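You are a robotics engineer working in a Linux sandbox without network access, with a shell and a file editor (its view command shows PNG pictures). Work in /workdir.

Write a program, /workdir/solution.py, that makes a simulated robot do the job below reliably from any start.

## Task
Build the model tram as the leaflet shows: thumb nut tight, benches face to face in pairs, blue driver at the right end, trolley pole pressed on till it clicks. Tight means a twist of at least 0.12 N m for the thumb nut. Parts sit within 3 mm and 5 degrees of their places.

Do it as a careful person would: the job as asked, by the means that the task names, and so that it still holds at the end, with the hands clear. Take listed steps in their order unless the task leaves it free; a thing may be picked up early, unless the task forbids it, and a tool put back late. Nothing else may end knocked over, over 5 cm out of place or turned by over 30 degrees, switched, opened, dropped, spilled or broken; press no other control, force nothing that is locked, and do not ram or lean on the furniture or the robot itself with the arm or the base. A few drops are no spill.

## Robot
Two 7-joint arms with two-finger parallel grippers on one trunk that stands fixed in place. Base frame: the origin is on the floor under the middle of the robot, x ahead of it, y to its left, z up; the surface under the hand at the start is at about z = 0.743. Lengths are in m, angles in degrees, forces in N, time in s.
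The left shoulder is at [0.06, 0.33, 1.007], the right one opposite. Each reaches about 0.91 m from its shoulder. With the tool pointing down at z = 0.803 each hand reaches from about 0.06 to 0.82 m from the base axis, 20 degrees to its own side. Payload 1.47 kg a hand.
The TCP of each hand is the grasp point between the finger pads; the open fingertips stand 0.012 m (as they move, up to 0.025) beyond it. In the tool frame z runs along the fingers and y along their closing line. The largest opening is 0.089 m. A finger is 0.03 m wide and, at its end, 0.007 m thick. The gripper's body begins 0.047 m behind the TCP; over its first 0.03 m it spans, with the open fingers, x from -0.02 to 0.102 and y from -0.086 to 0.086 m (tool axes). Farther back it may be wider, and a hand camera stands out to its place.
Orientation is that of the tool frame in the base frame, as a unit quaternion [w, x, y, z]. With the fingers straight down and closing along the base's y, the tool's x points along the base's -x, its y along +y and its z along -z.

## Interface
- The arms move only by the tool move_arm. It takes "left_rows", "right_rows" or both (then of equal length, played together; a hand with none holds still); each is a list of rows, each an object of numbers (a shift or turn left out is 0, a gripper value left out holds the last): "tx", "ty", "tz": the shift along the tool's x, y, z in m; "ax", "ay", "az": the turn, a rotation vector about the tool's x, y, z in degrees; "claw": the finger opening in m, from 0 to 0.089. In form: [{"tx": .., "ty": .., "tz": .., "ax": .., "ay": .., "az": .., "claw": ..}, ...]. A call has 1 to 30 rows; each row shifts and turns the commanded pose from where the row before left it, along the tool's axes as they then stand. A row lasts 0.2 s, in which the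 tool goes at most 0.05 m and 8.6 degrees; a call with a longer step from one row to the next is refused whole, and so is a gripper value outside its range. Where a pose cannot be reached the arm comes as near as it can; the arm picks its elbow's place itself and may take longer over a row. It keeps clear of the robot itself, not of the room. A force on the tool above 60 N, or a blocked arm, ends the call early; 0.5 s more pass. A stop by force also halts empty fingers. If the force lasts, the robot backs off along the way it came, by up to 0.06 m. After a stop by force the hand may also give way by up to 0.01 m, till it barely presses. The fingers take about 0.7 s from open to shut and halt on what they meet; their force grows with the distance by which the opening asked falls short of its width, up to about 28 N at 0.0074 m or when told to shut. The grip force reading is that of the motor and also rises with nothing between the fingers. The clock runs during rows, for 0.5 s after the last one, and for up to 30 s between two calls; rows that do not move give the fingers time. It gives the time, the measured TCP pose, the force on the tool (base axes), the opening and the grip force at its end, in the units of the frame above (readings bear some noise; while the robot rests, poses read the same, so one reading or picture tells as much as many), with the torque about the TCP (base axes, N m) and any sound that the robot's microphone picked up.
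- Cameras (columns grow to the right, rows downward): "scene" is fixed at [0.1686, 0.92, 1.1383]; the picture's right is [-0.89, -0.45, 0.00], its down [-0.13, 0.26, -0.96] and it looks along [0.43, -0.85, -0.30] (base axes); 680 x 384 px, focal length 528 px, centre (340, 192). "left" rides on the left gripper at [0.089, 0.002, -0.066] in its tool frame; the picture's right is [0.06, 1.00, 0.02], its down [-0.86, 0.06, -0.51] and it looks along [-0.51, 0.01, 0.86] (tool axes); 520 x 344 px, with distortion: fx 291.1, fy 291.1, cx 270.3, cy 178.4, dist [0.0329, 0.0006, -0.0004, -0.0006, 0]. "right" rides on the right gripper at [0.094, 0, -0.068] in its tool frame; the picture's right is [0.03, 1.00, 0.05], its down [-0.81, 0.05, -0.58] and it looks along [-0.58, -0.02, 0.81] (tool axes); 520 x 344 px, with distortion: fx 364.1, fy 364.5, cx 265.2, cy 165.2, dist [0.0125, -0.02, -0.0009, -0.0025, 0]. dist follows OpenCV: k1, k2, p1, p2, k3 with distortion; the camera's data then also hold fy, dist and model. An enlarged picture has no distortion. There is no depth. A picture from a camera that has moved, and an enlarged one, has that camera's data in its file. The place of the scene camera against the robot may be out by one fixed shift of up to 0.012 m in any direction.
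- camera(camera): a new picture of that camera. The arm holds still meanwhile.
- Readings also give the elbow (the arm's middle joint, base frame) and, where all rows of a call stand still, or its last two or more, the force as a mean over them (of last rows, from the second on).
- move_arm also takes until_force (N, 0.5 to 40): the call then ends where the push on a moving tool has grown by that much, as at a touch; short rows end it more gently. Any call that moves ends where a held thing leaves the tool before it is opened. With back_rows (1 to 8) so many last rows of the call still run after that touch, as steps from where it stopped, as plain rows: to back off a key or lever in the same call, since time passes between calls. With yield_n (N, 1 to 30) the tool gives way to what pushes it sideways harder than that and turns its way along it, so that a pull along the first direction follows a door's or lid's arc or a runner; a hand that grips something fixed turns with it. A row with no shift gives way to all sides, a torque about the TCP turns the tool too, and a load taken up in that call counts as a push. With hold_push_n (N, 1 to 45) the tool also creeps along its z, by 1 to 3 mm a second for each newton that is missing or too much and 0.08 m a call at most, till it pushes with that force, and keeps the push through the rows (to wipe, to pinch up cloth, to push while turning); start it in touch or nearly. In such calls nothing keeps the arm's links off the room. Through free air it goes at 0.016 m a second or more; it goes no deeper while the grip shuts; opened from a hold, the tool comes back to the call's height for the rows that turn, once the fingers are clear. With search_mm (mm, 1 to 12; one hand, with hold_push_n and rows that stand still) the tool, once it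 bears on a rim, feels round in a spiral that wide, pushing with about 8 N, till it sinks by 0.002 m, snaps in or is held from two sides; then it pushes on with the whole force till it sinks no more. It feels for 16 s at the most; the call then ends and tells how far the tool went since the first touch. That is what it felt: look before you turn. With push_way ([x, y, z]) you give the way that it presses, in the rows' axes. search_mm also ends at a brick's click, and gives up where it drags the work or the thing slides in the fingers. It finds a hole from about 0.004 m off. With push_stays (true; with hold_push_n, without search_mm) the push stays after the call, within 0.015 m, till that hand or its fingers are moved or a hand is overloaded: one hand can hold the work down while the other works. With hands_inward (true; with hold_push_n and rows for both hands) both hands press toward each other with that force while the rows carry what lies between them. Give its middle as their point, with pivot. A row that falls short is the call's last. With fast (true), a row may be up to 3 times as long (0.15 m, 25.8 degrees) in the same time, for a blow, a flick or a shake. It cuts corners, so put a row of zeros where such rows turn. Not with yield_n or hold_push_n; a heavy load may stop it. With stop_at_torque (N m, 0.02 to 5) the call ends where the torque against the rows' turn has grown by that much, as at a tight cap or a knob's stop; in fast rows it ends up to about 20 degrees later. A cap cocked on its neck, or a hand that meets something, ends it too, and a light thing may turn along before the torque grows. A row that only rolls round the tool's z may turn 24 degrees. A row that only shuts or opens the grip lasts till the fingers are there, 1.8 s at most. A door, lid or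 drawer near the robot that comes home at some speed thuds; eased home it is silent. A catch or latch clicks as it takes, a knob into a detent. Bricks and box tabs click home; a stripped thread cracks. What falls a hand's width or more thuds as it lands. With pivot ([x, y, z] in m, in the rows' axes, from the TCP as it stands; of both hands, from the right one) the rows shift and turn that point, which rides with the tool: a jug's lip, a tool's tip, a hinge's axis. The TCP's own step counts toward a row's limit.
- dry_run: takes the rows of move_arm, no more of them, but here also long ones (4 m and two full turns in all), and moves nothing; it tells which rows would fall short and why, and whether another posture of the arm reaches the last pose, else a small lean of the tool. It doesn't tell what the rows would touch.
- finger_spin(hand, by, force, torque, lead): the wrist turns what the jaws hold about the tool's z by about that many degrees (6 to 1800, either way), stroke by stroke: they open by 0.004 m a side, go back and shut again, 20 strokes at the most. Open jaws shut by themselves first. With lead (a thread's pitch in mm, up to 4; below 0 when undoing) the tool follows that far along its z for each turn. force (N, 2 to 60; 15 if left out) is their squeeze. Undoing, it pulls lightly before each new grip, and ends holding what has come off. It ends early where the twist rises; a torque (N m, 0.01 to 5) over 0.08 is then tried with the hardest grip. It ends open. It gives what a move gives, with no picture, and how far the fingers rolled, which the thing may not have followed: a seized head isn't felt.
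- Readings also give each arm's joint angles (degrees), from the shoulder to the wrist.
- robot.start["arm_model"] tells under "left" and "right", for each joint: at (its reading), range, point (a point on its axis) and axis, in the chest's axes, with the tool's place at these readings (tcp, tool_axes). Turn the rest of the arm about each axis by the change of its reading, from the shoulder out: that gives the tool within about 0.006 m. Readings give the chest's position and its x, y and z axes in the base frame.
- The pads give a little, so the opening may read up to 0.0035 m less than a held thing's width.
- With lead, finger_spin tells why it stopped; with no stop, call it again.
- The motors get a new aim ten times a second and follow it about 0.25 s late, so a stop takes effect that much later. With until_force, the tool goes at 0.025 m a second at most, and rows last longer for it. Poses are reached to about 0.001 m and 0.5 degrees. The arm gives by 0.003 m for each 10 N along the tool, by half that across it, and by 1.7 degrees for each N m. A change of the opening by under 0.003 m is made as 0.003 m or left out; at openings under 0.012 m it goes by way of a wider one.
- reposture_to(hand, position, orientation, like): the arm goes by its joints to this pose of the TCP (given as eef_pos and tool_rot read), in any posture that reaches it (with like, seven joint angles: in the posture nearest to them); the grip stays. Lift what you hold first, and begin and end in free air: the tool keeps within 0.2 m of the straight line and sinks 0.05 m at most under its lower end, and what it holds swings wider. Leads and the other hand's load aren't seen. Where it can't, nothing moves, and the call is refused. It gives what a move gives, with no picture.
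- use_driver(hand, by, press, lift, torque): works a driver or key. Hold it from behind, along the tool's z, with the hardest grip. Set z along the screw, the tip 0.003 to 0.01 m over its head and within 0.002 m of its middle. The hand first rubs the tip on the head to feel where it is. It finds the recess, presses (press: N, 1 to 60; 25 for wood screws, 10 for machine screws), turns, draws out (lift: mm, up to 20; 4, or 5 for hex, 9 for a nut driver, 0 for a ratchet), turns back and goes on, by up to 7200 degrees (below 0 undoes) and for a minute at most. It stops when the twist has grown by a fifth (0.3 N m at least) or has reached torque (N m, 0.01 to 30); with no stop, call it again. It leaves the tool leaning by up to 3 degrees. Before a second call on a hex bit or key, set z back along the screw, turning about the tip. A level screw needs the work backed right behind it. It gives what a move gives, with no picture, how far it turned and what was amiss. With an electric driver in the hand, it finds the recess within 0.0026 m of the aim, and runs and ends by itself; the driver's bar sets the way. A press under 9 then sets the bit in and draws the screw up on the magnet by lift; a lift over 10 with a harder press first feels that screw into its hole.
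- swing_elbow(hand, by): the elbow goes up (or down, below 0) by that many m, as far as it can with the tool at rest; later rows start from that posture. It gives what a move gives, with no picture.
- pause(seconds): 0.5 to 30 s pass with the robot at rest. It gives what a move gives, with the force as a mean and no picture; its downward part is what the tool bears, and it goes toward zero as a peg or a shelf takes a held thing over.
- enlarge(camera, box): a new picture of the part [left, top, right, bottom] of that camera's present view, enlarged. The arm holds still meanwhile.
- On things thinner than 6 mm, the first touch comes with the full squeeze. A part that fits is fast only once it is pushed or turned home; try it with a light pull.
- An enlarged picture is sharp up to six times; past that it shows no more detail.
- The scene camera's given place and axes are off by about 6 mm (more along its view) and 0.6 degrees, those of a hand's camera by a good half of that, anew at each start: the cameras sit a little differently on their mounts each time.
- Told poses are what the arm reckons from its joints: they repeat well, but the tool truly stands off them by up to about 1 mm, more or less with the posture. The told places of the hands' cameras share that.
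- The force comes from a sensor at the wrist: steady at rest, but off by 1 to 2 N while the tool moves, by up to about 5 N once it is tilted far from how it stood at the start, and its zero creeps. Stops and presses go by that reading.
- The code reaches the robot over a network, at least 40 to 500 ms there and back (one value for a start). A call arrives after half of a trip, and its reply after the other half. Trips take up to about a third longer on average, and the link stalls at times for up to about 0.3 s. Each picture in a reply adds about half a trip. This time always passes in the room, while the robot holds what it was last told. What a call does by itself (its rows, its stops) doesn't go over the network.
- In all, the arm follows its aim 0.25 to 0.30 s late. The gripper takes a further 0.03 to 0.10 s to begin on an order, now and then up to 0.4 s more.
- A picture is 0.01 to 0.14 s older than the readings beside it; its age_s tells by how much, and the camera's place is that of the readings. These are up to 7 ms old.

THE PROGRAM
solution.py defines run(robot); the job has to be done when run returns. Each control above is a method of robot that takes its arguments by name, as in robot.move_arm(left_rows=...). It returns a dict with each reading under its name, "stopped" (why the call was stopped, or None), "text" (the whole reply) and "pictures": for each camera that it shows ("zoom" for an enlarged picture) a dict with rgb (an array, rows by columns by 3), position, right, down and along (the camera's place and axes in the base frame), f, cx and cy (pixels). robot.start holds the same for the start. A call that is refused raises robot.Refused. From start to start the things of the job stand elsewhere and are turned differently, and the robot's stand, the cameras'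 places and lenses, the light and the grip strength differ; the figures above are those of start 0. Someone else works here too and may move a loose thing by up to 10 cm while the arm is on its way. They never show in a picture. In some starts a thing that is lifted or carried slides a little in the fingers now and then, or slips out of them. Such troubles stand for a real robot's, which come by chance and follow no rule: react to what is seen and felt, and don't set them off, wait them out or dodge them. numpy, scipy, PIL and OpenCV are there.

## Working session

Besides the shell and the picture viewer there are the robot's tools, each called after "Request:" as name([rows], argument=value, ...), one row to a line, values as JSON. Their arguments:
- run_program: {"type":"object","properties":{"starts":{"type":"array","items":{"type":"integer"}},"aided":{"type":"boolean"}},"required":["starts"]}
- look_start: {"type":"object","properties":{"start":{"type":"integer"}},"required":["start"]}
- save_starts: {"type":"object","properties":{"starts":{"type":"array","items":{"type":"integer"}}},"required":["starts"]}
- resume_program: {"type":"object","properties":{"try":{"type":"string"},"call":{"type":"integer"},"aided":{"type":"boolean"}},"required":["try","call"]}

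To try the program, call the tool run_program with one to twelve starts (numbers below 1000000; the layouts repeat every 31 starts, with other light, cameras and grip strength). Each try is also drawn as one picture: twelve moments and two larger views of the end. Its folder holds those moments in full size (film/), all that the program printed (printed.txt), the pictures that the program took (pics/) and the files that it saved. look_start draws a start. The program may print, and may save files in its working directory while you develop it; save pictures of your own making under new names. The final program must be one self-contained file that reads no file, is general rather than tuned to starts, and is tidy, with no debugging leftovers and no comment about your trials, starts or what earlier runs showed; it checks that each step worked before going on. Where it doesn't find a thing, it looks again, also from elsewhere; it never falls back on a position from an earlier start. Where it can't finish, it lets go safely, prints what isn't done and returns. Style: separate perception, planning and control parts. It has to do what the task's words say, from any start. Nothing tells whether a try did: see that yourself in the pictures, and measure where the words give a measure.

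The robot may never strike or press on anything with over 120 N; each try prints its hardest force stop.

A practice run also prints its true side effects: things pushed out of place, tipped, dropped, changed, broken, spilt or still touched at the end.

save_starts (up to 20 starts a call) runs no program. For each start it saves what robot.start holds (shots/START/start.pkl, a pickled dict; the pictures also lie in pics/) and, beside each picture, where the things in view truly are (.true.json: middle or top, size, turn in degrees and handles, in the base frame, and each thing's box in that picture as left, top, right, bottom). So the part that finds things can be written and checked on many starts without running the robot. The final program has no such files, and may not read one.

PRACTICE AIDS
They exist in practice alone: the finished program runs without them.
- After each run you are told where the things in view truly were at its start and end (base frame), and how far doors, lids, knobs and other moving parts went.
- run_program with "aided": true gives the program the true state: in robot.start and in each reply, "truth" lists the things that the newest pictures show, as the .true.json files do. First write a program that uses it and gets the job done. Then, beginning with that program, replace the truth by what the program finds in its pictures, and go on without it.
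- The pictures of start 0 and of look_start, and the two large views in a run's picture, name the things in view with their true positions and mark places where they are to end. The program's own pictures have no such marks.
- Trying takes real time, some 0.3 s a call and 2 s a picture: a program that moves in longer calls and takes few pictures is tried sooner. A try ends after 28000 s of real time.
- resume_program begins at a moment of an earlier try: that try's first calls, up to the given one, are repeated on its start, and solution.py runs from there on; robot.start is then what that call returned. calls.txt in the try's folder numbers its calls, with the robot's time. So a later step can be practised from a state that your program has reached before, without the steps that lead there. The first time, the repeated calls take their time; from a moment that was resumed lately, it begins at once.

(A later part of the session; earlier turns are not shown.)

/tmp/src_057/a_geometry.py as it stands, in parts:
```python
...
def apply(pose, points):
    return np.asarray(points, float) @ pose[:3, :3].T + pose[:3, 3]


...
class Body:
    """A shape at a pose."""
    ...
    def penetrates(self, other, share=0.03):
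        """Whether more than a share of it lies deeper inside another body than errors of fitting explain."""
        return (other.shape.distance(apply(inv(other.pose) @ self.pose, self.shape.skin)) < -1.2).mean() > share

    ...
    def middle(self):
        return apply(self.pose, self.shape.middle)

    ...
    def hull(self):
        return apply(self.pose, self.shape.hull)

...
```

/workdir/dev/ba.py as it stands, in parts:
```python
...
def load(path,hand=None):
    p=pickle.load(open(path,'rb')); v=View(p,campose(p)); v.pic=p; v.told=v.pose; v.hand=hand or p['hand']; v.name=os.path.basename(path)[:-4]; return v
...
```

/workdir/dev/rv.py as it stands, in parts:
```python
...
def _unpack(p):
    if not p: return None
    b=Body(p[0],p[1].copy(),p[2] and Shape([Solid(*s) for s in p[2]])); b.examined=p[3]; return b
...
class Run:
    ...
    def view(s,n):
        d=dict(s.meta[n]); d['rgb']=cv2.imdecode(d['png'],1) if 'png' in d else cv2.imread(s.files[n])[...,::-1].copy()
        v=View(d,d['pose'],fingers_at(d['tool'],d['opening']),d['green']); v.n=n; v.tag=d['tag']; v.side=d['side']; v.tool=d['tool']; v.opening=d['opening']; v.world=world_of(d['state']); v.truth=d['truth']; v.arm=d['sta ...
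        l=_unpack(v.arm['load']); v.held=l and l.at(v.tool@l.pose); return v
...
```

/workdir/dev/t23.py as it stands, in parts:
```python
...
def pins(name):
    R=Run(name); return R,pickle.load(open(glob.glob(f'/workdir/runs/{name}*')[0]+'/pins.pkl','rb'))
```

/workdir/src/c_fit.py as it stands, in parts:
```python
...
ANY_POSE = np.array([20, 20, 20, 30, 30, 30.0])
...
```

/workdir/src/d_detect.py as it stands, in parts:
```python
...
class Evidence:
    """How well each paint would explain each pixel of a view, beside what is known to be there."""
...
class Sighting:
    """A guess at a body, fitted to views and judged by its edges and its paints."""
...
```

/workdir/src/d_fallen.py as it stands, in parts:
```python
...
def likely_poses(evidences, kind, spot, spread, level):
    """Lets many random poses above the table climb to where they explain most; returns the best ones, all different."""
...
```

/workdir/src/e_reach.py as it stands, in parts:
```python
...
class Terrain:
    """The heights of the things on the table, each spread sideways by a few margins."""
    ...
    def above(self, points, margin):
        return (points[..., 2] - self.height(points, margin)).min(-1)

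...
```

View /workdir/runs/062_start141/film.png

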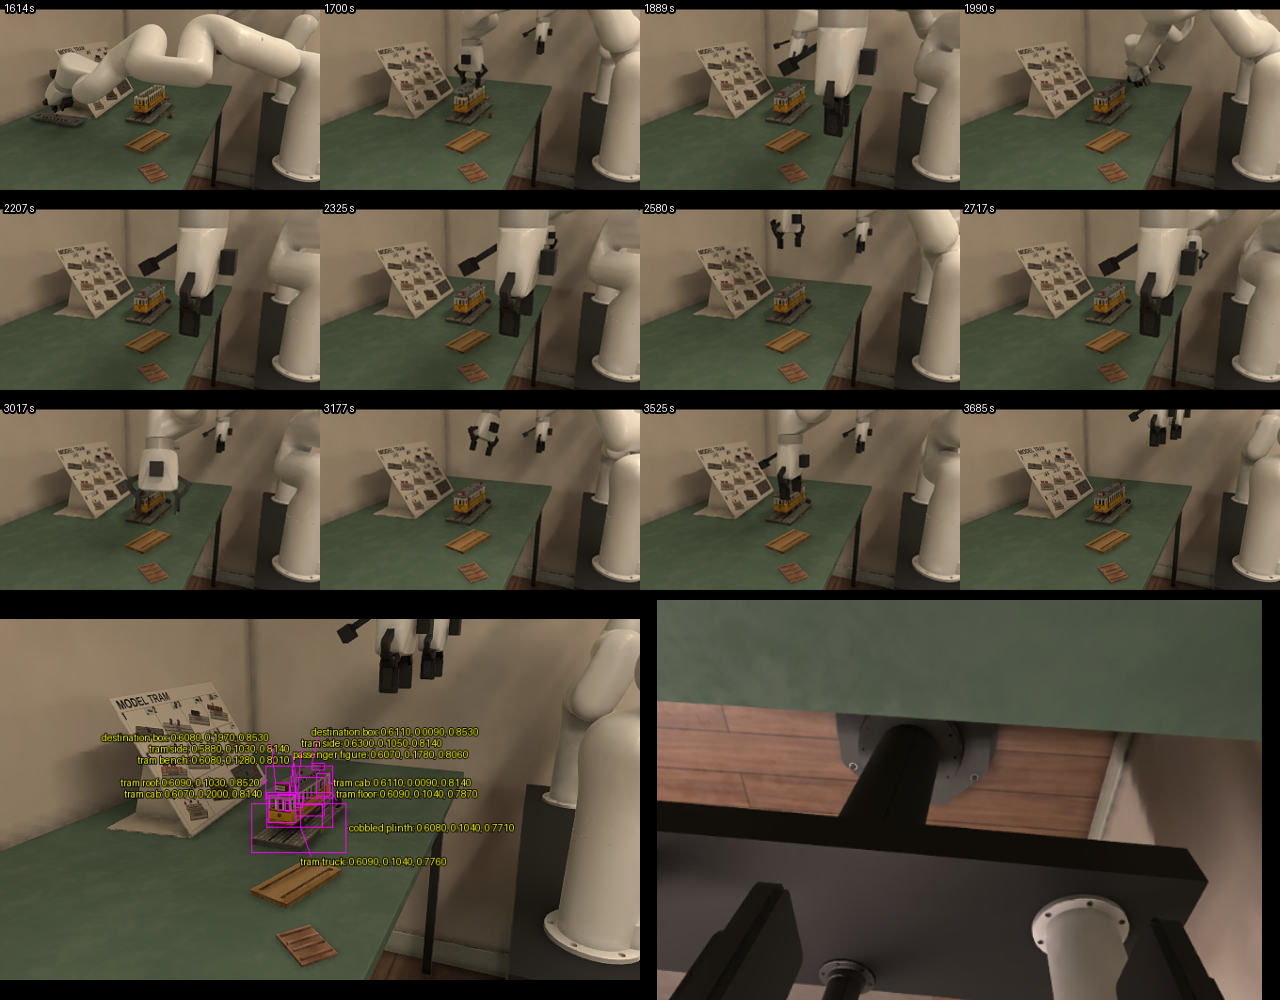

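```bash
cd /workdir/dev && RAW=1 python3 rv.py 062_start141 1167-1208; cat ../src/h_eyes.py ../src/d_fallen.py
```

```text
# ======================================================================================
# Control: looking at things
# ======================================================================================

class Eyes:
    """Carries the hand cameras to where they are needed and keeps the world up to date."""
    STATIONS = ((60, 90, 15), (290, -90, 22), (500, -90, 5))
    MORE_STATIONS = ((560, -60, 0), (400, 60, 25), (170, -60, 25), (0, 45, 15))
    CALIBRATION_VIEWS = ((115, 25), (70, -12), (20, 30), (-20, -12), (-70, 30), (-115, -5))

    def __init__(self, rig, world):
        self.rig, self.world, self.table = rig, world, world.table
        self.doubted, self.refuted = set(), []

    def _tour(self, sides, stations):
        """Takes each arm to high places over its half of the table, and yields it at each."""
        for side, (y, yaw, tilt) in itertools.product(sides, stations):
            arm, outward = self.rig.use(side), SIDES[side]
            arm.open_wide()
            with contextlib.suppress(Setback):
                self.rig.reach_any(arm, (viewpoint(arm.mount, np.array([620, outward * (y - inward), self.table.level]),
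                                                   490, attitude(outward * yaw, tilt, 17), 0) for inward in (0, 60, 120)))
                yield arm

    def _circle(self, target, distance, angles):
        """Takes the nearer arm around a target, and yields it at each pair of roll and tilt."""
        for around, tilt in angles:
            arm = self.rig.nearest(target)
            arm.open_wide()
            self._look_at(arm, target, distance, heading(target - shoulder(arm.side)) + around, tilt)
            yield arm

    def _look_at(self, arm, target, distance, yaw, tilt):
        self.rig.reach_any(arm, viewpoints(self.world.terrain(), arm, target, distance, yaw, tilt))

    def get_bearings(self):
        """Finds the table's outline and height, and calibrates both cameras on the tram's floor."""
        self.table.shots, views, sightings = [], {side: [] for side in SIDES}, []
        for arm in self._tour(SIDES, self.STATIONS):
            arm.correction = np.eye(4)
            evidence = Evidence(arm.picture(), [])
            views[arm.side].append(evidence.view)
            self.table.add(evidence)
            sightings += [Sighting([evidence], body, AT_ANY_LEVEL) for blob in evidence.blobs()
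                          for _, body in guesses(evidence, blob, ['floor'], [self.table.level])[:1]]
        floor = max(sightings, key=lambda sighting: sighting.score + 0.3 * min(0.7, sighting.shown), default=None)
        if not floor or floor.score < 0.62:
            raise Setback("the tram's floor was not seen")
        self.table.outline()
        levels = [self._calibrate(self.rig.use(side), floor.body) for side in reversed(SIDES)]
        for side, arm in self.rig.arms.items():
            for view in views[side]:
                view.pose = view.pose @ arm.correction
        self.table.level = np.mean(levels)
        self.table.outline()

    def _calibrate(self, arm, floor):
        """Corrects an arm's camera from views all around the floor, and returns the height that it lies at."""
        fits = []
        for roll, tilt in self.CALIBRATION_VIEWS:
            yaw = heading(floor.middle - shoulder(arm.side)) + SIDES[arm.side] * roll
            self._look_at(arm, floor.middle, 230 + 4 * max(0, 10 - tilt), yaw, tilt)
            view = arm.picture(floor.hull)
            rough = Fit(floor, [view], freedom=AT_ANY_LEVEL, reach=14)
            fits.append(Fit(rough.body, [view], freedom=ANY_POSE, reach=2))
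            floor = rough.body if fits[-1].quality > 0.6 else floor
        fits = [fit for fit in fits if fit.quality > 0.6]
        if len(fits) < 5:
            raise Setback(f'the {arm.side} camera could not be calibrated')
        arm.correction, pose = calibrate(fits)
        return pose[2, 3]

    def survey(self):
        """Looks over the table, from more places while anything is missing."""
        for arm in self._grand_tour():
            self.scan(arm)
            if not any(map(self.world.is_short_of, COUNTS)):
                return

    def _grand_tour(self):
        return itertools.chain(self._tour(SIDES, self.STATIONS), self._tour(SIDES, self.MORE_STATIONS))

    def search_everywhere(self, kind):
        """Looks all over the table for a missing part, then closely at whatever may be it or hide it."""
        world = self.world
        for surplus in (name for name in COUNTS if len(world.of_kind(name)) > world.left_to_build(name)):
            world.distrust(world.of_kind(surplus))
        self.search(kind)
        spots = [body.middle + 8 * Z for body in world.loose if body.kind in FIXTURES]
        if 'floor' in world.model:
            spots += list(apply(world.model['floor'].pose, [(x, y, 15 - abs(y)) for y in (0, -40, 40) for x in (-75, 0, 75)]))
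        for spot in spots:
            if not world.of_kind(kind):
                self._follow_up(kind, spot, 40)

    def search(self, kind, point=None):
        """Looks around a point, or else from all stations, for a missing part that may lie any way and on anything."""
        world, leads, followed = self.world, [], []
        self.doubted.add(kind)
        if point is not None:
            point = np.r_[point[:2], world.terrain().height(point) + 12]
            leads.append((0.3, point))
        for arm in self._grand_tour() if point is None else self._circle(point, 350, ((60, 15), (-60, 15), (0, 15))):
            evidence = self.scan(arm)
            leads += clues(evidence, kind, self.table) if world.is_short_of(kind) else []
            new = (spot for strength, spot in sorted(leads, key=lambda lead: -lead[0]) if strength > 0.2
                   and all(norm(spot - old) > 15 + SHAPES[kind].radius / 4 for old in followed))
            for spot in itertools.islice(new, 2):
                if world.is_short_of(kind):
                    followed.append(spot)
                    self._follow_up(kind, spot)
            if not world.is_short_of(kind) or point is None and world.of_kind(kind):
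                return

    def _follow_up(self, kind, spot, spread=15):
        body = self._pin_down(kind, spot, spread + SHAPES[kind].radius / 2)
        if body:
            body.examined = kind not in MARKS
            self.world.note(body)

    def _pin_down(self, kind, spot, spread, supposed=None):
        """Looks at a spot from three sides, and returns the part that lies there in whatever way, or None."""
        world, level, radius = self.world, self.table.level, SHAPES[kind].radius
        around = spot + (radius + spread + 8) * np.vstack([np.eye(3), -np.eye(3)])
        evidences = [Evidence(arm.picture(around), world.known(supposed))
                     for arm in self._circle(spot, 200 + radius, ((100, -15), (0, 0), (-100, -15)))]
        guessed = likely_poses(evidences, kind, spot, spread, level) + ([supposed.pose] if supposed else [])
        guessed += [place for place in world.free_places(kind) if norm(place[:2, 3] - spot[:2]) < spread + 10]
        body = find_in_any_pose(evidences, kind, guessed, level)
        ground = Terrain(self.table, [*world.loose, *world.model.values()])
        is_borne = body and ground.above(apply(body.pose, body.shape.skin), 8) < 6
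        return body.at(at_rest(body, level)) if is_borne else None

    def scan(self, arm):
        """Takes in all that a camera sees from where it is, and returns the evidence of its wide view."""
        world, level = self.world, self.table.level
        wide = Evidence(arm.picture(), world.known())
        world.loose = [body for body in world.loose if not wide.denies(body)]
        kinds = [kind for kind in COUNTS if world.left_to_build(kind)]
        wide.explain(world.known())
        for blob in wide.blobs():
            spot = wide.view.on_level(blob.mean(0), level)
            if not wide.is_worth_a_look(blob, spot) or self.table.edge_gap(spot) < 0:
                continue
            corners = wide.view.on_level([blob.min(0) - 10, blob.max(0) + 10], level)
            close = Evidence(arm.picture(corners), world.known())
            for body in recognise(close, kinds, level):
                if (world.is_short_of(body.kind) or not self.doubted) and not any(map(body.is_same, self.refuted)):
                    world.note(body)
            wide.explain(world.known())
            if wide.covered[blob[:, 1], blob[:, 0]].mean() < 0.2 and any(close.sharpness(b) > 0.4 for b in close.main_blobs()):
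                world.note(stray(wide.view, blob, level))
        return wide

    def doubt(self, body):
        self.doubted.add(body.kind)
        body.examined = False

    def examine(self, body):
        """Looks closer where needed: at how a part that may have fallen lies, at a mark, or into the rack."""
        if body.examined:
            return
        if body.kind in (*self.doubted, 'pole'):
            found = self._pin_down(body.kind, body.middle, 12, body)
            if not found:
                self.refuted.append(body)
                self._give_up_on(body)
            body.pose = found.pose
        if body.kind in MARKS:
            self._read_mark(body)
        if body.kind == 'rack':
            self._check_slots(body)
        body.examined = True

    def _give_up_on(self, body):
        self.world.forget(body)
        raise Lost(f'the {body.kind} is not where it was', body.kind, body.middle)

    def _fit_or_forget(self, body, views, freedom, reach):
        fit = Fit(body, views, self.world.known(body), freedom, reach)
        paints, _ = Evidence(views[-1], self.world.known(body)).rate(fit.body)
        if fit.quality + paints < 1.15 or fit.quality < (0.45 if body.kind in self.doubted else 0.55):
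            self._give_up_on(body)
        return fit.pose

    def _read_mark(self, body):
        arm = self.rig.nearest(body.middle)
        arm.open_wide()
        outward = heading(body.middle - shoulder(arm.side))
        for face in sorted(ENDS, key=lambda face: abs(abs(wrap(heading(face * body.pose[:3, 1]) - outward)) - 110)):
            self._look_at(arm, apply(body.pose, face * body.shape.high * Y), 240, heading(face * body.pose[:3, 1]), 0)
            view, others = arm.picture(body.surroundings(6)), self.world.known(body)
            body.pose = self._fit_or_forget(body, [view], RESTING, 5)
            front, back = sorted((body.pose, body.pose @ ABOUT_FACE[body.kind]), key=lambda p: apply(inv(p), view.eye)[1])
            strength = mark_strength(view, body.at(front), others)
            if strength is not None:
                body.pose = Fit(body.at(front if strength > 0.3 else back), [view], others, RESTING, 2).pose
                return
        raise Setback(f'the front of the {body.kind} cannot be seen')

    def _check_slots(self, rack):
        arm = self.rig.nearest(rack.middle)
        arm.open_wide()
        outward = heading(rack.middle - shoulder(arm.side))
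        self._look_at(arm, rack.middle, 260, outward + wrap(2 * (heading(rack.pose[:, 1]) - outward)) / 2, 0)
        self.world.forget(rack)
        evidence = Evidence(arm.picture(rack.surroundings(55)), self.world.known())
        best = max((Sighting([evidence], Body('rack', rack.pose, shape), reach=7)
                    for shape in VARIANTS['rack'] + VARIANTS['full rack']), key=lambda sighting: sighting.score)
        for body in best.body.members() if best.is_sound else ():
            body.examined = body.kind == 'rack'
            self.world.note(body)

    def locate(self, arm, body):
        """Finds the exact pose of a loose body in front of the hand."""
        looks_round = body.kind in FIGURES and abs(body.pose[2, 2]) > 0.9
        freedom = RESTING * (1, 1, 1, 1, 1, 0.001 if looks_round else 1)
        body.pose = self._fit_or_forget(body, [arm.picture(body.surroundings(10))], freedom, 7)

    def find_model(self):
        """Looks for the model from high above, in case that it was moved."""
        self.world.ground_model()
        model, others = self.world.assembly('plinth', True)
        for arm in self._circle(model.middle, 420, ((0, 15), (50, 15), (-50, 15))):
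            sighting = find_again(Evidence(arm.picture(), others), model)
            if sighting.is_sound:
                self.world.move_model(self.world.model['plinth'], sighting.body.pose)
                return
        raise Stuck('the model cannot be found', 'plinth')

    def check_load(self, arm, views, freedom=IN_FINGERS):
        """Finds how the held part sits in the fingers; it may have slid."""
        held, others, axes = arm.carried, self.world.known(), arm.pose[:3, :3]
        steady = Fit(held, views, others, freedom, 2, axes)
        slid = Fit(held, views, others, SLIDING, 10, axes)
        best = slid if slid.quality > steady.quality + 0.08 else steady
        if best.quality < 0.35 or not arm.holds():
            raise Setback(f'the {held.kind} does not sit right in the fingers')
        arm.load.pose = inv(arm.pose) @ best.pose

    def line_up(self, arm, seat, first):
        """Finds, in the same pictures, the held part and what it goes on."""
        if first:
            self.world.ground_model()
        (base, others), held = self.world.assembly(seat.base), arm.carried
        views = [arm.picture()]
        if held.shape.radius < 50:
            views.append(arm.picture(np.vstack([held.hull, held.at(self.world.place_of(seat)).surroundings(8)])))
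        self.check_load(arm, views)
        fit = Fit(base, views, [*others, arm.carried], *((NUDGED, 6) if first else (UNMOVED, 1.5)))
        if first and fit.quality < 0.55:
            raise Lost('the model is not where it was', 'plinth', base.middle)
        if first or fit.quality > 0.55 and seat.kind != 'pole':
            self.world.move_model(self.world.model[seat.base], fit.pose)
        if seat.kind == 'pole':
            arm.load.pose = inv(arm.pose) @ swivelled(views[-1], arm.carried)
            self._find_pin(views[-1], arm.carried, 6 if first else 1)

    def _find_pin(self, view, pole, reach):
        """Shifts the model to where the roof's pin shows; the roof's grey edges are easily mistaken for shadows."""
        roof = self.world.model['roof']
        bare = Body('roof', roof.pose, Shape([solid for solid in roof.shape.solids if solid is not ROOF_PIN]))
        fit = Fit(Body('roof', roof.pose, Shape([ROOF_PIN])), [view], [bare, pole], SHIFTED, reach)
        if fit.quality > 0.7 and fit.count > 25:
            self.world.move_model(roof, fit.pose)

    def floor_skew(self, arm, helper):
        """Finds the floor and the plinth each by itself, and returns the angle between them; zero if it does not show."""
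        world, view = self.world, arm.picture()
        floor, plinth = (Fit(world.model[name], [view], [*world.known(world.model[name]), helper.hand], NUDGED, 6)
                         for name in ('floor', 'plinth'))
        if min(floor.quality, plinth.quality) < 0.6:
            return 0.0
        world.move_model(world.model['floor'], floor.pose)
        world.model['plinth'].pose = plinth.pose
        return wrap(heading(floor.pose[:, 0]) - heading(plinth.pose[:, 0]))

    def check_heading(self, arm, seat):
        """Makes sure that the pole points along the roof; once it has clicked, it no longer turns."""
        pole = self.world.model[seat.name]
        view = arm.picture(pole.surroundings(15))
        fit = Fit(pole.at(shift(z=LOOSE_HEIGHTS['pole']) @ pole.pose), [view], self.world.known(pole), SEATED, 2)
        pose = swivelled(view, fit.body)
        if fit.quality > 0.5 and abs(gap(pose, pole.pose)[5]) > 2.2:
            self.world.loosen(seat).pose = pose
            raise Changed(f'the {seat.name} points aside')

    def check_seated(self, arm, seat):
        """Makes sure that a part which was let go sits in its place."""
        part = self.world.model[seat.name]
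        if not self._is_seated(seat, [arm.picture(part.surroundings(20))]):
            self.find_model()
            if not self._is_seated_after_all(seat):
                del self.world.model[seat.name]
                raise Lost(f'the {seat.name} does not sit in its place', seat.kind, part.middle)

    def inspect_model(self):
        """Looks at the parts that are in doubt; strikes those that have left their seats from the model, and returns them."""
        world, whole = self.world, []
        views = {seat: [] for seat in world.unchecked if seat.name in world.model}
        if views:
            world.ground_model()
            model, others = world.assembly('plinth', True)
            for arm in self._circle(model.middle, 290, ((90, 22), (-30, 8))):
                whole.append(arm.picture(model.hull))
                for seat in views:
                    views[seat].append(arm.picture(world.model[seat.name].surroundings(12)))
            world.move_model(world.model['plinth'], Fit(model, whole, others, NUDGED, 6).pose)
        doubtful = [seat for seat in views if self._is_amiss(world.model[seat.name], views[seat])]
        if doubtful:
            self.find_model()
        gone = [seat for seat in doubtful if not self._is_seated_after_all(seat)]
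        world.unchecked = []
        return [world.model.pop(seat.name) for seat in gone]

    def _is_amiss(self, part, views):
        return not all(is_hidden(view, part, self.world.known(part)) for view in views) and not self._sits(part, views)

    def _is_seated_after_all(self, seat):
        part = self.world.model[seat.name]
        return self._is_seated(seat, [arm.picture(part.surroundings(20))
                                      for arm in self._circle(part.middle, 230, ((60, 10), (-60, 10)))])

    def _is_seated(self, seat, views):
        world, part = self.world, self.world.model[seat.name]
        world.ground_model()
        base, others = world.assembly(seat.base, but=part)
        below = Fit(base, views, others, NUDGED, 4)
        if below.quality > 0.5 and below.count > 80:
            world.move_model(world.model[seat.base], below.pose)
        fit = self._sits(part, views)
        if fit:
            part.pose = shift(*fit.pose[:2, 3], part.pose[2, 3]) @ turn(Z * (heading(fit.pose[:, 1]) - 90))
        return bool(fit)

    def _sits(self, part, views):
        """The fit of a part of the model if views show it where it belongs, else None."""
        snug, free = (Fit(part, views, self.world.known(part), freedom, reach) for freedom, reach in ((SEATED, 2), (LET_GO, 5)))
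        fit = free if free.quality > snug.quality + 0.15 else snug
        return fit if fit.quality > 0.5 and sits_at(fit.body, part.pose) else None


# ======================================================================================
# Perception: finding a part that may lie any way, as after a fall
# ======================================================================================

class Portraits:
    """What shows of a part from directions all around: evenly spread points, their paints, and its area."""

    def __init__(self, kind):
        shape, rises = SHAPES[kind], np.degrees(np.arcsin(np.linspace(-0.997, 0.997, 300)))
        frames = np.array([turn(Z * 137.5 * k) @ turn(Y * (90 - rise)) for k, rise in enumerate(rises)])[:, :3, :3]
        cell, shots = shape.radius / 32, []
        grid = pixel_grid((-36 * cell,) * 2, (36 * cell,) * 2, cell).reshape(-1, 2)
        for frame in frames:
            eye, rays = shape.middle + 280 * frame[:, 2], unit(grid @ frame[:, :2].T - 280 * frame[:, 2])
            depth, _, paint = shape.cast(eye, rays)
            hits = np.flatnonzero(np.isfinite(depth))
            some = hits[np.linspace(0, len(hits) - 1, 120).astype(int)]
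            shots.append((eye + rays[some] * depth[some, None], paint[some], len(hits) * cell ** 2))
        self.shape, self.directions = shape, frames[:, :, 2]
        self.points, self.paints, self.areas = map(np.array, zip(*shots))

    def explained_areas(self, poses, view, lead):
        """How much more of a view the part would explain at each pose, given each paint's lead in each pixel."""
        toward_eye = (view.eye - apply_each(poses, self.shape.middle[None])) @ poses[:, :3, :3]
        shot = (toward_eye[:, 0] @ self.directions.T).argmax(1)
        pixels = view.project(apply_each(poses, self.points[shot]))
        column, row = np.moveaxis(np.clip(np.rint(pixels), 0, view.size - 1).astype(int), -1, 0)
        return (lead[self.paints[shot], row, column] * view.shows(pixels)).mean(1) * self.areas[shot]


@functools.cache
def portraits_of(kind):
    return Portraits(kind)


def centred(shape, middles, turns):
    """The poses of a shape with its middle at some points."""
    poses = np.tile(np.eye(4), (len(middles), 1, 1))
    poses[:, :3, :3], poses[:, :3, 3] = turns.as_matrix(), middles - turns.apply(shape.middle)
    return poses


def likely_poses(evidences, kind, spot, spread, level):
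    """Lets many random poses above the table climb to where they explain most; returns the best ones, all different."""
    portraits, shape, random = portraits_of(kind), SHAPES[kind], np.random.default_rng(0)
    turns = Rotation.from_quat(random.normal(size=(3000, 4)))
    middles = spot + random.uniform(-spread, spread, (len(turns), 3)) * (1, 1, 0.5)
    for scale, kept in zip(np.geomspace(1, 0.08, 14), np.geomspace(600, 60, 14).astype(int)):
        stride, count = scale * (4 + shape.radius / 12), 6000 // len(turns)
        steps = random.normal(size=(count, len(turns), 6)) * (np.arange(count) > 0)[:, None, None]
        parent = np.tile(np.arange(len(turns)), count)
        middles = middles[parent] + stride * steps[..., :3].reshape(-1, 3)
        turns = Rotation.from_rotvec(0.25 * scale * steps[..., 3:].reshape(-1, 3)) * turns[parent]
        middles[:, 2] = np.maximum(middles[:, 2], level - 2 - (turns.as_matrix()[:, 2] @ (shape.hull - shape.middle).T).min(1))
        poses = centred(shape, middles, turns)
        scores = sum(portraits.explained_areas(poses, evidence.view, evidence.blurred_lead(shape.paints, spot, stride / 2))
                     for evidence in evidences).reshape(count, -1)
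        best = np.argsort(-scores.max(0))[:kept]
        best += scores.argmax(0)[best] * scores.shape[1]
        middles, turns = middles[best], turns[best]
    distinct = []
    for pose in centred(shape, middles, turns):
        if not any(norm(gap(pose @ likeness, other, shape.middle)) < 25 for other in distinct for likeness in likenesses(kind)):
            distinct.append(pose)
    return distinct[:8]


def find_in_any_pose(evidences, kind, guessed, level):
    """The part, not known yet, that views from several sides show near one of some guessed poses; or None."""
    def is_real(sighting):
        body, parts = sighting.body, [other for other in evidences[0].known if other.kind not in FIXTURES]
        has_room = not any(body.is_same(part) or body.penetrates(part) for part in parts)
        return sighting.is_sound and has_room and body.hull[:, 2].min() > level - 5

    def best_of(poses):
        sightings = [Sighting(evidences, Body(kind, pose), ANY_POSE / 2) for pose in poses]
        return max(sightings, key=lambda sighting: sighting.score + is_real(sighting))

    pose, middle = best_of(guessed).body.pose, SHAPES[kind].middle
    best = best_of([pose @ shift(*middle) @ turn(half_turn) @ shift(*-middle) for half_turn in 180 * np.eye(4, 3)] + [pose])
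    return best.body if is_real(best) else None


def clues(evidence, kind, table):
    """The spots where a view best suggests a part of some kind, with the share of it that each would make up."""
    view, shape = evidence.view, SHAPES[kind]
    lead = np.maximum(evidence.lead[np.unique(shape.paints)].max(0), 0) * evidence.within
    pixel = view.pixel_size(view.on_level(view.centre, table.level))
    share = cv2.GaussianBlur(lead, (0, 0), 0.35 * np.sqrt(np.median(portraits_of(kind).areas)) / pixel)
    found = []
    while len(found) < 4 and share.max() > 0.1:
        _, strength, _, (column, row) = cv2.minMaxLoc(share)
        distance = min(evidence.depth[row, column], norm(view.on_level((column, row), table.level) - view.eye))
        found.append((strength, view.eye + view.rays((column, row)) * (distance - 10)))
        cv2.circle(share, (column, row), int((shape.radius + 10) / pixel), 0, -1)
    return [(strength, spot) for strength, spot in found if table.edge_gap(spot) > -10]
```

View /workdir/dev/v/a.png

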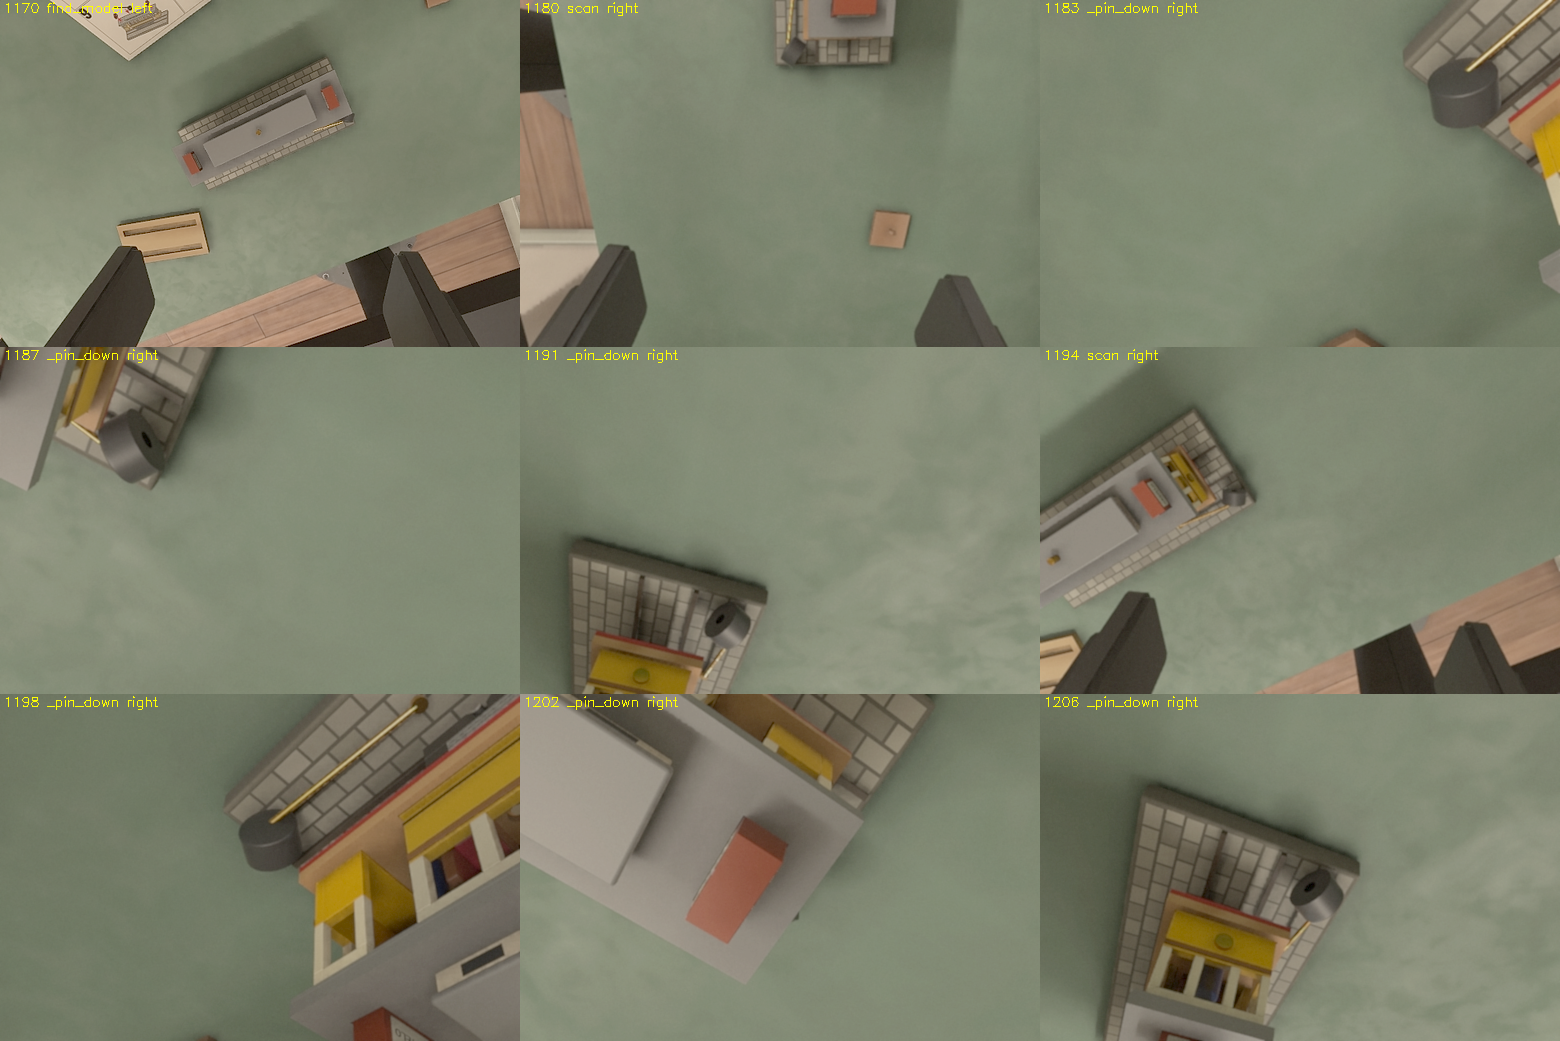

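```bash
cd /workdir/dev && cat t48.py; grep -n "class Sighting" -A48 ../src/d_detect.py; grep -n "class Evidence" -A95 ../src/d_detect.py
```

```text
# replay recorded pins with the current code
from rv import *
from rv import _unpack
import random
jobs=[]
for d in sorted(glob.glob('/workdir/runs/*/pins.pkl')):
    name=d.split('/')[-2]
    for i,p in enumerate(pickle.load(open(d,'rb'))): jobs.append((name,i,p))
random.seed(int(sys.argv[1])); kinds=sys.argv[2].split(','); n=int(sys.argv[3]); sel=[]
for k in kinds:
    js=[j for j in jobs if j[2][1]==k and j[2][5] is not None]; random.shuffle(js); sel+=js[:n]
if 'truck' in kinds: sel+=[j for j in jobs if j[0]=='057_start141' and j[1]==0]
for name,i,(ns,kind,spot,spread,known,res) in sel:
    try: R=Run(name); vs=[R.view(n) for n in ns]
    except Exception as e: continue
    known=[_unpack(k) for k in known]; ev=[Evidence(v,known) for v in vs]; w=vs[-1].world; level=w.table.level; res=_unpack(res)
    g=likely_poses(ev,kind,spot,spread,level)+[p for p in w.free_places(kind) if norm(p[:2,3]-spot[:2])<spread+10]
    if spread==12: g+=[b.pose for b in w.of_kind(kind) if norm(b.middle-spot)<1]
    b=find_in_any_pose(ev,kind,g,level); b=b and b.at(at_rest(b,level))
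    d=b and min(norm(gap(b.pose@l,res.pose,b.shape.middle)) for l in likenesses(kind))
    tr=[(np.round(1000*np.array(o['centre'])),o['tilt']) for o in vs[-1].truth if kind in o['name'] and norm(1000*np.array(o['centre'])-res.middle)<40]
    print(name,i,kind,'same' if d is not None and d<6 else ('DIFF',d and round(d),b and (b.middle.round(),b.pose[2,:3].round(2)),res.middle.round(),res.pose[2,:3].round(2),tr),flush=True)
215:class Sighting:
216-    """A guess at a body, fitted to views and judged by its edges and its paints."""
217-
218-    def __init__(self, evidences, body, freedom=None, reach=None):
219-        if freedom is None:
220-            freedom = RESTING if body.pose[2, 2] > 0.999 else LYING
221-        self.fit = Fit(body, [evidence.view for evidence in evidences], evidences[0].beside(body), freedom,
222-                       reach or max(3.0, 0.08 * body.shape.radius))
223-        self.body = self.fit.body
224-        paints, shown = np.array([evidence.rate(self.body) for evidence in evidences]).T
225-        self.paints, self.shown = paints @ shown / (shown.sum() + 1e-6), shown.max()
226-        self.score = (self.paints + self.fit.quality) / 2
227-        self.is_sound = self.shown > 0.5 and self.score > (0.5 if body.kind in VARIANTS else 0.62)
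228-
229-
230-def guesses(evidence, blob, kinds, levels):
231-    """Bodies that rest in their usual way and may explain a blob, with their scores, the best first."""
232-    view, cache, found = evidence.view, {}, []
233-    for kind, level in itertools.product(kinds, levels):
234-        for up in usual_ups(kind):
235-            height = Body(kind, resting(kind, up, 0, Z * level)).middle[2]
236-            spot = np.r_[view.on_level(blob.mean(0), height)[:2], level]
237-            sketch = Sketch(view, Body(kind, resting(kind, up, 45, spot)))
238-            if sketch.inside.sum() * sketch.cell ** 2 > 5 * len(blob):
239-                continue
240-
241-            def tried(yaw, spot):
242-                return *evidence.slide(Body(kind, resting(kind, up, yaw, spot)), blob, cache), yaw
243-
244-            full = 30 if kind in ROUND else 360 if kind in ONE_WAY else 180
245-            coarse = [tried(yaw, spot) for yaw in range(0, full, 6 if kind == 'pole' else 20)]
246-            peaks = [c for k, c in enumerate(coarse) if c[0] >= max(coarse[k - 1][0], coarse[(k + 1) % len(coarse)][0])]
247-            for best in sorted(peaks, key=lambda c: -c[0])[:2]:
248-                for step in (8, 3) if best[0] > 0.1 else ():
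249-                    there = np.r_[best[1].middle[:2], level]
250-                    best = max((tried(best[2] + k * step, there) for k in (-1, 0, 1)), key=lambda c: c[0])
251-                found.append(best[:2])
252-    return sorted(found, key=lambda guess: -guess[0])
253-
254-
255-def identify(evidence, blob, kinds, table_level):
256-    """The bodies that best explain a blob: one thing, the rack with what stands in it, or none if too little shows."""
257-    def merit(sighting):
258-        return sighting.score + 0.25 * min(0.8, coverage(evidence.view, sighting.body, blob))
259-
260-    sightings = []
261-    for _, guess in guesses(evidence, blob, kinds, evidence.levels(blob, table_level))[:9]:
262-        variants = [Sighting([evidence], Body(guess.kind, guess.pose, shape), reach=7) for shape in VARIANTS.get(guess.kind, ())]
263-        sightings += variants or [Sighting([evidence], guess)]
56:class Evidence:
57-    """How well each paint would explain each pixel of a view, beside what is known to be there."""
58-    WARMER = np.float32([0.6, 0.15, -0.79])
59-
60-    def __init__(self, view, known):
61-        self.view = view
62-        self.match = self._match_paints()
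63-        fingers = [silhouette(view, view.project(apply(finger.pose, solid.points)))
64-                   for finger in view.fingers for solid in finger.shape.solids]
65-        self.open = ~grown(np.any(fingers, 0), int(view.f / 50))
66-        self.table = stout(self.open & (self.match[0] > 0.5), 2)
67-        ground = [np.argwhere(self.table)[:, ::-1], *[view.project(body.hull) for body in known if body.kind != 'leaflet']]
68-        self.within = ~grown(~silhouette(view, np.vstack(ground)), 2)
69-        self.explain(known)
70-
71-    def _match_paints(self):
72-        rgb = cv2.GaussianBlur(self.view.soft, (0, 0), min(1.5, self.view.f / 1200))
73-        rgb *= (COLOURS['table'] / self.view.green).astype(np.float32)
74-        green = np.float32(COLOURS['table'])
75-        share = rgb @ green / (green @ green)
76-        cast_off = rgb - share[..., None] * green
77-        off_green = norm(cast_off - 0.65 * dot(cast_off, self.WARMER) * self.WARMER) / (1.2 + 0.045 * norm(rgb))
78-        if (off_green < 0.6).mean() > 0.05:
79-            exposure = np.clip(np.median(share[off_green < 0.6]), 0.5, 2)
80-            rgb, share = rgb / exposure, share / exposure
81-        hue, light = tint(rgb), lightness(rgb)
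82-        match = [1 / (1 + off_green ** 6 + (share / 1.9) ** 12 + (0.33 / (share + 0.01)) ** 8)]
83-        lit_table = match[0] / (1 + (0.55 / (share + 0.01)) ** 10)
84-        for paint_hue, paint_light in zip(TINTS[1:], LIGHTNESSES[1:]):
85-            depth = np.clip(hue @ paint_hue / (paint_hue @ paint_hue + 1e-6), 0.5, 1.4)
86-            miss = norm((hue - depth[..., None] * paint_hue) / (0.17 + np.array([0.12, 0.33]) * norm(paint_hue))) ** 2
87-            lighter = light - paint_light
88-            miss += (lighter / np.where(lighter > 0, 0.55, 0.95)) ** 2
89-            match.append((1 - lit_table) / (1 + (miss / 2) ** 2))
90-        return np.array(match, np.float32)
91-
92-    def explain(self, known):
93-        """Works out which pixels the table and the known bodies leave unexplained."""
94-        view, self.known = self.view, known
95-        grid = pixel_grid((0, 0), view.size, 3)
96-        depth, _, paint, owner = cast(self.known, view.eye, view.rays(grid.reshape(-1, 2)))
97-        rows, columns = ((np.arange(n) + 1) // 3 for n in view.size[::-1])
98-        self.depth, paint, owner = (a.reshape(grid.shape[:2])[rows][:, columns] for a in (depth, paint, owner))
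99-        slack = int(np.clip(view.f / 250, 2, 8))
100-        expected = np.max([self.match[p] * grown(paint == p, slack) for p in np.unique(paint)], 0)
101-        printed = [number for number, body in enumerate(self.known) if body.kind == 'leaflet']
102-        expected[grown(np.isin(owner, printed), 3 * slack)] = 1
103-        self.covered = grown(owner >= 0, slack)
104-        explained = np.where(self.covered, np.maximum(np.minimum(1, 2.5 * expected), self.match[0]), expected)
105-        self.strange = (1 - explained) * self.open
106-        seeming = 0.4 * (1 - self.match[0]) + 0.6 * self.match
107-        self.gain = (seeming * self.strange + (1.4 * self.match - 1) * explained * ~self.covered) * self.open
108-        self.lead = self.gain + (self.match - expected) * explained * self.covered * self.open
109-
110-    def blurred_lead(self, paints, spot, blur):
111-        lead = np.zeros_like(self.lead)
112-        for paint in np.unique(paints):
113-            lead[paint] = cv2.blur(self.lead[paint], (int(3 * blur / self.view.pixel_size(spot)) | 1,) * 2)
114-        return lead
115-
116-    def blobs(self):
117-        """The pixels of each unexplained patch on the table, the largest first."""
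118-        mask = self.within & (self.strange > 0.5)
119-        mask = cv2.morphologyEx(mask.astype(np.uint8), cv2.MORPH_CLOSE, np.ones((3, 3), np.uint8))
120-        labels = cv2.connectedComponents(mask)[1]
121-        kept = labels[stout(mask > 0, int(np.clip(self.view.f / 200, 2, 12)))]
122-        return sorted((np.argwhere(labels == k)[:, ::-1] for k in np.unique(kept)), key=len, reverse=True)
123-
124-    def main_blobs(self):
125-        """The blobs that show whole, or in the middle of the picture."""
126-        return [blob for blob in self.blobs() if self.wholeness(blob) > 0.9 or self.view.shows(blob, self.view.size / 3).any()]
127-
128-    def sharpness(self, blob):
129-        """The share of a blob's free border that is a sharp edge; it is small for a shadow."""
130-        mask, edges = self.mask(blob), grown(steepness(self.view) > 0.085, 3)
131-        border = grown(mask, 1) & (mask == 0) & ~grown(self.covered, 4)
132-        return (edges & border).sum() / (border.sum() + 10)
133-
134-    def mask(self, blob):
135-        mask = np.zeros_like(self.strange)
136-        mask[blob[:, 1], blob[:, 0]] = 1
137-        return mask
138-
139-    def wholeness(self, blob):
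140-        """The share of a blob's border that is not cut off by a finger or by the picture's edge."""
141-        mask = np.pad(self.mask(blob), 5)
142-        return np.pad(self.open, 5)[grown(mask, 5) & ~grown(mask, 4)].mean()
143-
144-    def is_worth_a_look(self, blob, spot):
145-        """Whether a blob is whole, of a part's size at least, and still unexplained."""
146-        area = self.strange[blob[:, 1], blob[:, 0]].sum()
147-        return area > 0.4 * len(blob) and area * self.view.pixel_size(spot) ** 2 > 60 and self.wholeness(blob) > 0.8
148-
149-    def denies(self, body):
150-        """Whether a body should show, but does not."""
151-        score, shown = self.rate(body)
```

```bash
cd /workdir/dev && sed -n 149,213p ../src/d_detect.py; cat > t54.py <<'E'
# replay chosen pins in detail: RUN i,j,k
from rv import *
from rv import _unpack
name=sys.argv[1]; R=Run(name); P=pickle.load(open(f'/workdir/runs/{name}/pins.pkl','rb'))
if len(sys.argv)<3:
    for i,(ns,kind,spot,spread,known,res) in enumerate(P): print(i,ns,kind,spot.round(),res and _unpack(res).middle.round())
    sys.exit()
for i in map(int,sys.argv[2].split(',')):
    ns,kind,spot,spread,known,res=P[i]; vs=[R.view(n) for n in ns]
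    known=[_unpack(k) for k in known]; ev=[Evidence(v,known) for v in vs]; w=vs[-1].world; level=w.table.level
    tr=[(np.round(1000*np.array(o['centre'])),o['tilt'],o['yaw']) for v in vs for o in v.truth if kind in o['name'] and 'rest' not in o['name']]
    print(i,ns,spot.round(),tr[:1])
    for pose in likely_poses(ev,kind,spot,spread,level):
        s=Sighting(ev,Body(kind,pose),ANY_POSE/2); b=s.body
        ground=Terrain(w.table,[*w.loose,*w.model.values()])
        print('  ',b.middle.round(),b.pose[2,:3].round(2),f'score {s.score:.2f} paints {s.paints:.2f} q {s.fit.quality:.2f} shown {s.shown:.2f}',[p.kind for p in known if b.penetrates(p)],round(ground.above(apply(b.pose,b.shape.skin),8),1),round(b.hull[:,2].min()-level,1))
E
python3 t54.py 062_start141; python3 t54.py 062_start141 1,2
```

```text
    def denies(self, body):
        """Whether a body should show, but does not."""
        score, shown = self.rate(body)
        if shown > 0.9 and body.kind == 'stray':
            return self.strange[silhouette(self.view, self.view.project(body.hull))].mean() < 0.17
        return shown > 0.9 and score < 0.3

    def levels(self, blob, table_level):
        """The heights of the level surfaces that lie behind a blob."""
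        rays = self.view.rays(blob[::1 + len(blob) // 300])
        depth, normal, _, owner = cast(self.known, self.view.eye, rays)
        heights = np.where(owner < 0, table_level, self.view.eye[2] + depth * rays[:, 2])[normal[:, 2] > 0.99]
        values, counts = np.unique(heights.round(1), return_counts=True)
        return [values[k] for k in np.argsort(-counts)[:3] if counts[k] > 0.1 * len(heights)] or [table_level]

    def _cells(self, image, grid, cell):
        image = cv2.blur(image, (int(cell) | 1,) * 2)
        return self.view.sample(grid, image) * self.view.shows(grid)

    def slide(self, body, blob, cache):
        """The body slid along its level to where it best explains a blob, and its score there."""
        view, sketch = self.view, Sketch(self.view, body)
        key = round(sketch.cell, 1)
        if key not in cache:
            grid = pixel_grid(blob.min(0) - 44 * sketch.cell, blob.max(0) + 44 * sketch.cell, sketch.cell)
            cache[key] = grid, *(self._cells(image, grid, sketch.cell) for image in (self.mask(blob), self.strange)), {}
        grid, own, strange, gains = cache[key]

        def summed(image, mask):
            return cv2.matchTemplate(image, mask.astype(np.float32), cv2.TM_CCORR)

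        area = max(sketch.inside.sum(), 1)
        score = -0.4 * summed(strange, sketch.ring) / max(sketch.ring.sum(), 1)
        for paint in np.unique(sketch.paint[sketch.inside]):
            if paint not in gains:
                gains[paint] = self._cells(self.gain[paint], grid, sketch.cell)
            score += summed(gains[paint], sketch.inside & (sketch.paint == paint)) / area
        covered = summed(own, sketch.inside)
        score = np.where(covered < 0.1 * area, -1, score + 0.4 * covered / max(own.sum(), 1))
        row, column = np.unravel_index(score.argmax(), score.shape)
        middle = view.on_level(view.project(body.middle) + grid[row, column] - sketch.grid[0, 0], body.middle[2])
        return score.max(), body.at(shift(*(middle - body.middle)) @ body.pose)

    def beside(self, body):
        return [other for other in self.known if not body.is_same(other)]

    def rate(self, body):
        """How well a body's paints match what shows of it, and which share of it shows."""
        sketch = Sketch(self.view, body, self.beside(body), 64)
        pixels = np.clip(np.rint(sketch.grid).astype(int), 0, self.view.size - 1)
        at = pixels[..., 1], pixels[..., 0]
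        shown = self.view.shows(sketch.grid) & self.open[at]
        inside, ring = sketch.inside & shown, sketch.ring & shown
        if not inside.any():
            return 0.0, 0.0
        match = self.match[(sketch.paint, *at)]
        agree = 0.4 + 0.6 * match - 1.4 * self.match[0][at] * (1 - match)
        score = agree[inside].mean() - 0.4 * self.strange[at][ring].sum() / max(ring.sum(), 1)
        return score, inside.sum() / Sketch(self.view, body, (), 64).inside.sum()


def coverage(view, body, blob):
    """The share of a blob that lies within a body's outline."""
    return silhouette(view, view.project(body.hull))[blob[:, 1], blob[:, 0]].mean()

0 [1102, 1106, 1111] pole [717. -75. 748.] [718. -76. 748.]
1 [1183, 1187, 1191] pole [560. -85. 752.] None
2 [1198, 1202, 1206] pole [578. -24. 761.] None
3 [1245, 1249, 1253] pole [327.  -0. 749.] None
4 [1261, 1267, 1271] pole [324. 154. 749.] None
5 [1294, 1299, 1303] pole [ 335. -222.  749.] None
6 [1308, 1313, 1317] pole [ 330. -162.  749.] None
7 [1326, 1330, 1334] pole [ 336. -369.  749.] None
8 [1338, 1342, 1346] pole [ 334. -451.  748.] None
9 [1358, 1365, 1370] pole [ 330. -104.  749.] None
10 [1376, 1382, 1387] pole [ 338. -265.  749.] None
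11 [1401, 1405, 1410] pole [ 344. -495.  748.] None
12 [1428, 1432, 1436] pole [610. 187. 860.] [630. 123. 809.]
13 [1446, 1450, 1454] pole [630. 123. 862.] [627.  95. 811.]
14 [1464, 1468, 1473] pole [627.  95. 871.] None
15 [1477, 1481, 1485] pole [629. 127. 860.] None
16 [1524, 1529, 1533] pole [ 331. -161.  749.] None
17 [1539, 1545, 1550] pole [ 335. -222.  749.] None
18 [1560, 1565, 1569] pole [ 333. -367.  749.] None
19 [1576, 1581, 1586] pole [ 330. -105.  749.] None
20 [1600, 1606, 1611] pole [ 338. -265.  749.] None
21 [1617, 1623, 1628] pole [ 344. -330.  749.] None
22 [1642, 1646, 1650] pole [325.  92. 749.] None
23 [1654, 1658, 1662] pole [327. 135. 749.] None
24 [1694, 1698, 1702] pole [ 684. -203.  755.] None
25 [1711, 1715, 1719] pole [415. 506. 751.] None
26 [1723, 1727, 1731] pole [502. 349. 752.] [620. 255. 787.]
27 [1745, 1749, 1753] pole [620. 255. 752.] None
28 [1757, 1761, 1766] pole [629. 125. 858.] None
29 [1777, 1781, 1785] pole [629.  93. 858.] None
30 [1789, 1793, 1797] pole [628.  61. 858.] None
31 [1819, 1823, 1827] pole [326.   0. 749.] None
32 [1834, 1838, 1842] pole [323. 247. 749.] None
33 [1862, 1867, 1871] pole [ 334. -221.  749.] None
34 [1876, 1881, 1885] pole [ 337. -264.  749.] None
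35 [1894, 1898, 1902] pole [ 335. -367.  749.] None
36 [1906, 1909, 1914] pole [ 344. -493.  748.] None
37 [1962, 1966, 1970] pole [ 684. -203.  755.] None
38 [1977, 1981, 1985] pole [415. 506. 751.] None
39 [1989, 1993, 1997] pole [502. 349. 752.] None
40 [2001, 2005, 2009] pole [627.  95. 819.] None
41 [2014, 2018, 2022] pole [607. 178. 800.] None
42 [2026, 2030, 2034] pole [608. 103. 800.] None
43 [2038, 2042, 2046] pole [610.  28. 800.] [660. 105. 767.]
1 [1183, 1187, 1191] [560. -85. 752.] [(array([573.,  16., 761.]), 90, -125.0)]
   [610. -24. 768.] [-0.28 -0.92  0.27] score 0.47 paints 0.70 q 0.24 shown 0.93 ['plinth'] -106.2 3.3
   [606. -16. 776.] [-0.96  0.08 -0.27] score 0.57 paints 0.85 q 0.29 shown 0.95 ['plinth'] -106.2 3.7
   [597. -11. 786.] [-0.79 -0.5   0.36] score 0.59 paints 0.86 q 0.31 shown 0.89 ['plinth'] -104.1 5.9
   [590. -10. 788.] [-0.43  0.12  0.9 ] score 0.59 paints 0.88 q 0.31 shown 0.96 [] -97.0 10.3
   [603. -16. 776.] [-0.47  0.74  0.48] score 0.57 paints 0.86 q 0.28 shown 0.91 ['plinth'] -107.8 1.9
   [593. -13. 783.] [-0.46 -0.03  0.89] score 0.55 paints 0.82 q 0.27 shown 0.96 ['plinth'] -102.6 4.3
   [599. -12. 784.] [-0.94  0.35  0.04] score 0.61 paints 0.90 q 0.33 shown 0.95 ['plinth'] -102.8 6.9
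   [598. -14. 780.] [-0.93 -0.37  0.06] score 0.56 paints 0.85 q 0.28 shown 0.94 ['plinth'] -107.5 2.5
2 [1198, 1202, 1206] [578. -24. 761.] [(array([573.,  16., 761.]), 90, -125.0)]
   [578.  12. 753.] [0.35 0.89 0.27] score 0.68 paints 0.83 q 0.52 shown 0.86 ['plinth'] -105.1 4.3
   [577.  10. 752.] [0.13 0.99 0.01] score 0.67 paints 0.79 q 0.54 shown 0.81 ['plinth'] -106.5 3.4
   [598.   3. 761.] [-0.04  1.   -0.03] score 0.56 paints 0.83 q 0.29 shown 0.89 ['plinth'] -101.4 8.6
   [605.  -4. 750.] [0.13 0.99 0.1 ] score 0.57 paints 0.79 q 0.35 shown 0.65 ['plinth'] -113.1 -0.9
   [610. -24. 754.] [ 0.04 -1.   -0.04] score 0.55 paints 0.71 q 0.38 shown 0.92 ['plinth'] -105.7 3.9
   [603.  -1. 758.] [-0.65 -0.35 -0.67] score 0.54 paints 0.72 q 0.36 shown 0.84 ['plinth'] -107.0 0.8
   [598.   2. 748.] [-0.44  0.62 -0.65] score 0.59 paints 0.87 q 0.31 shown 0.59 ['plinth'] -114.8 -4.0
   [610. -13. 759.] [-0.71  0.05 -0.7 ] score 0.51 paints 0.74 q 0.29 shown 0.93 ['plinth'] -106.6 1.0
```

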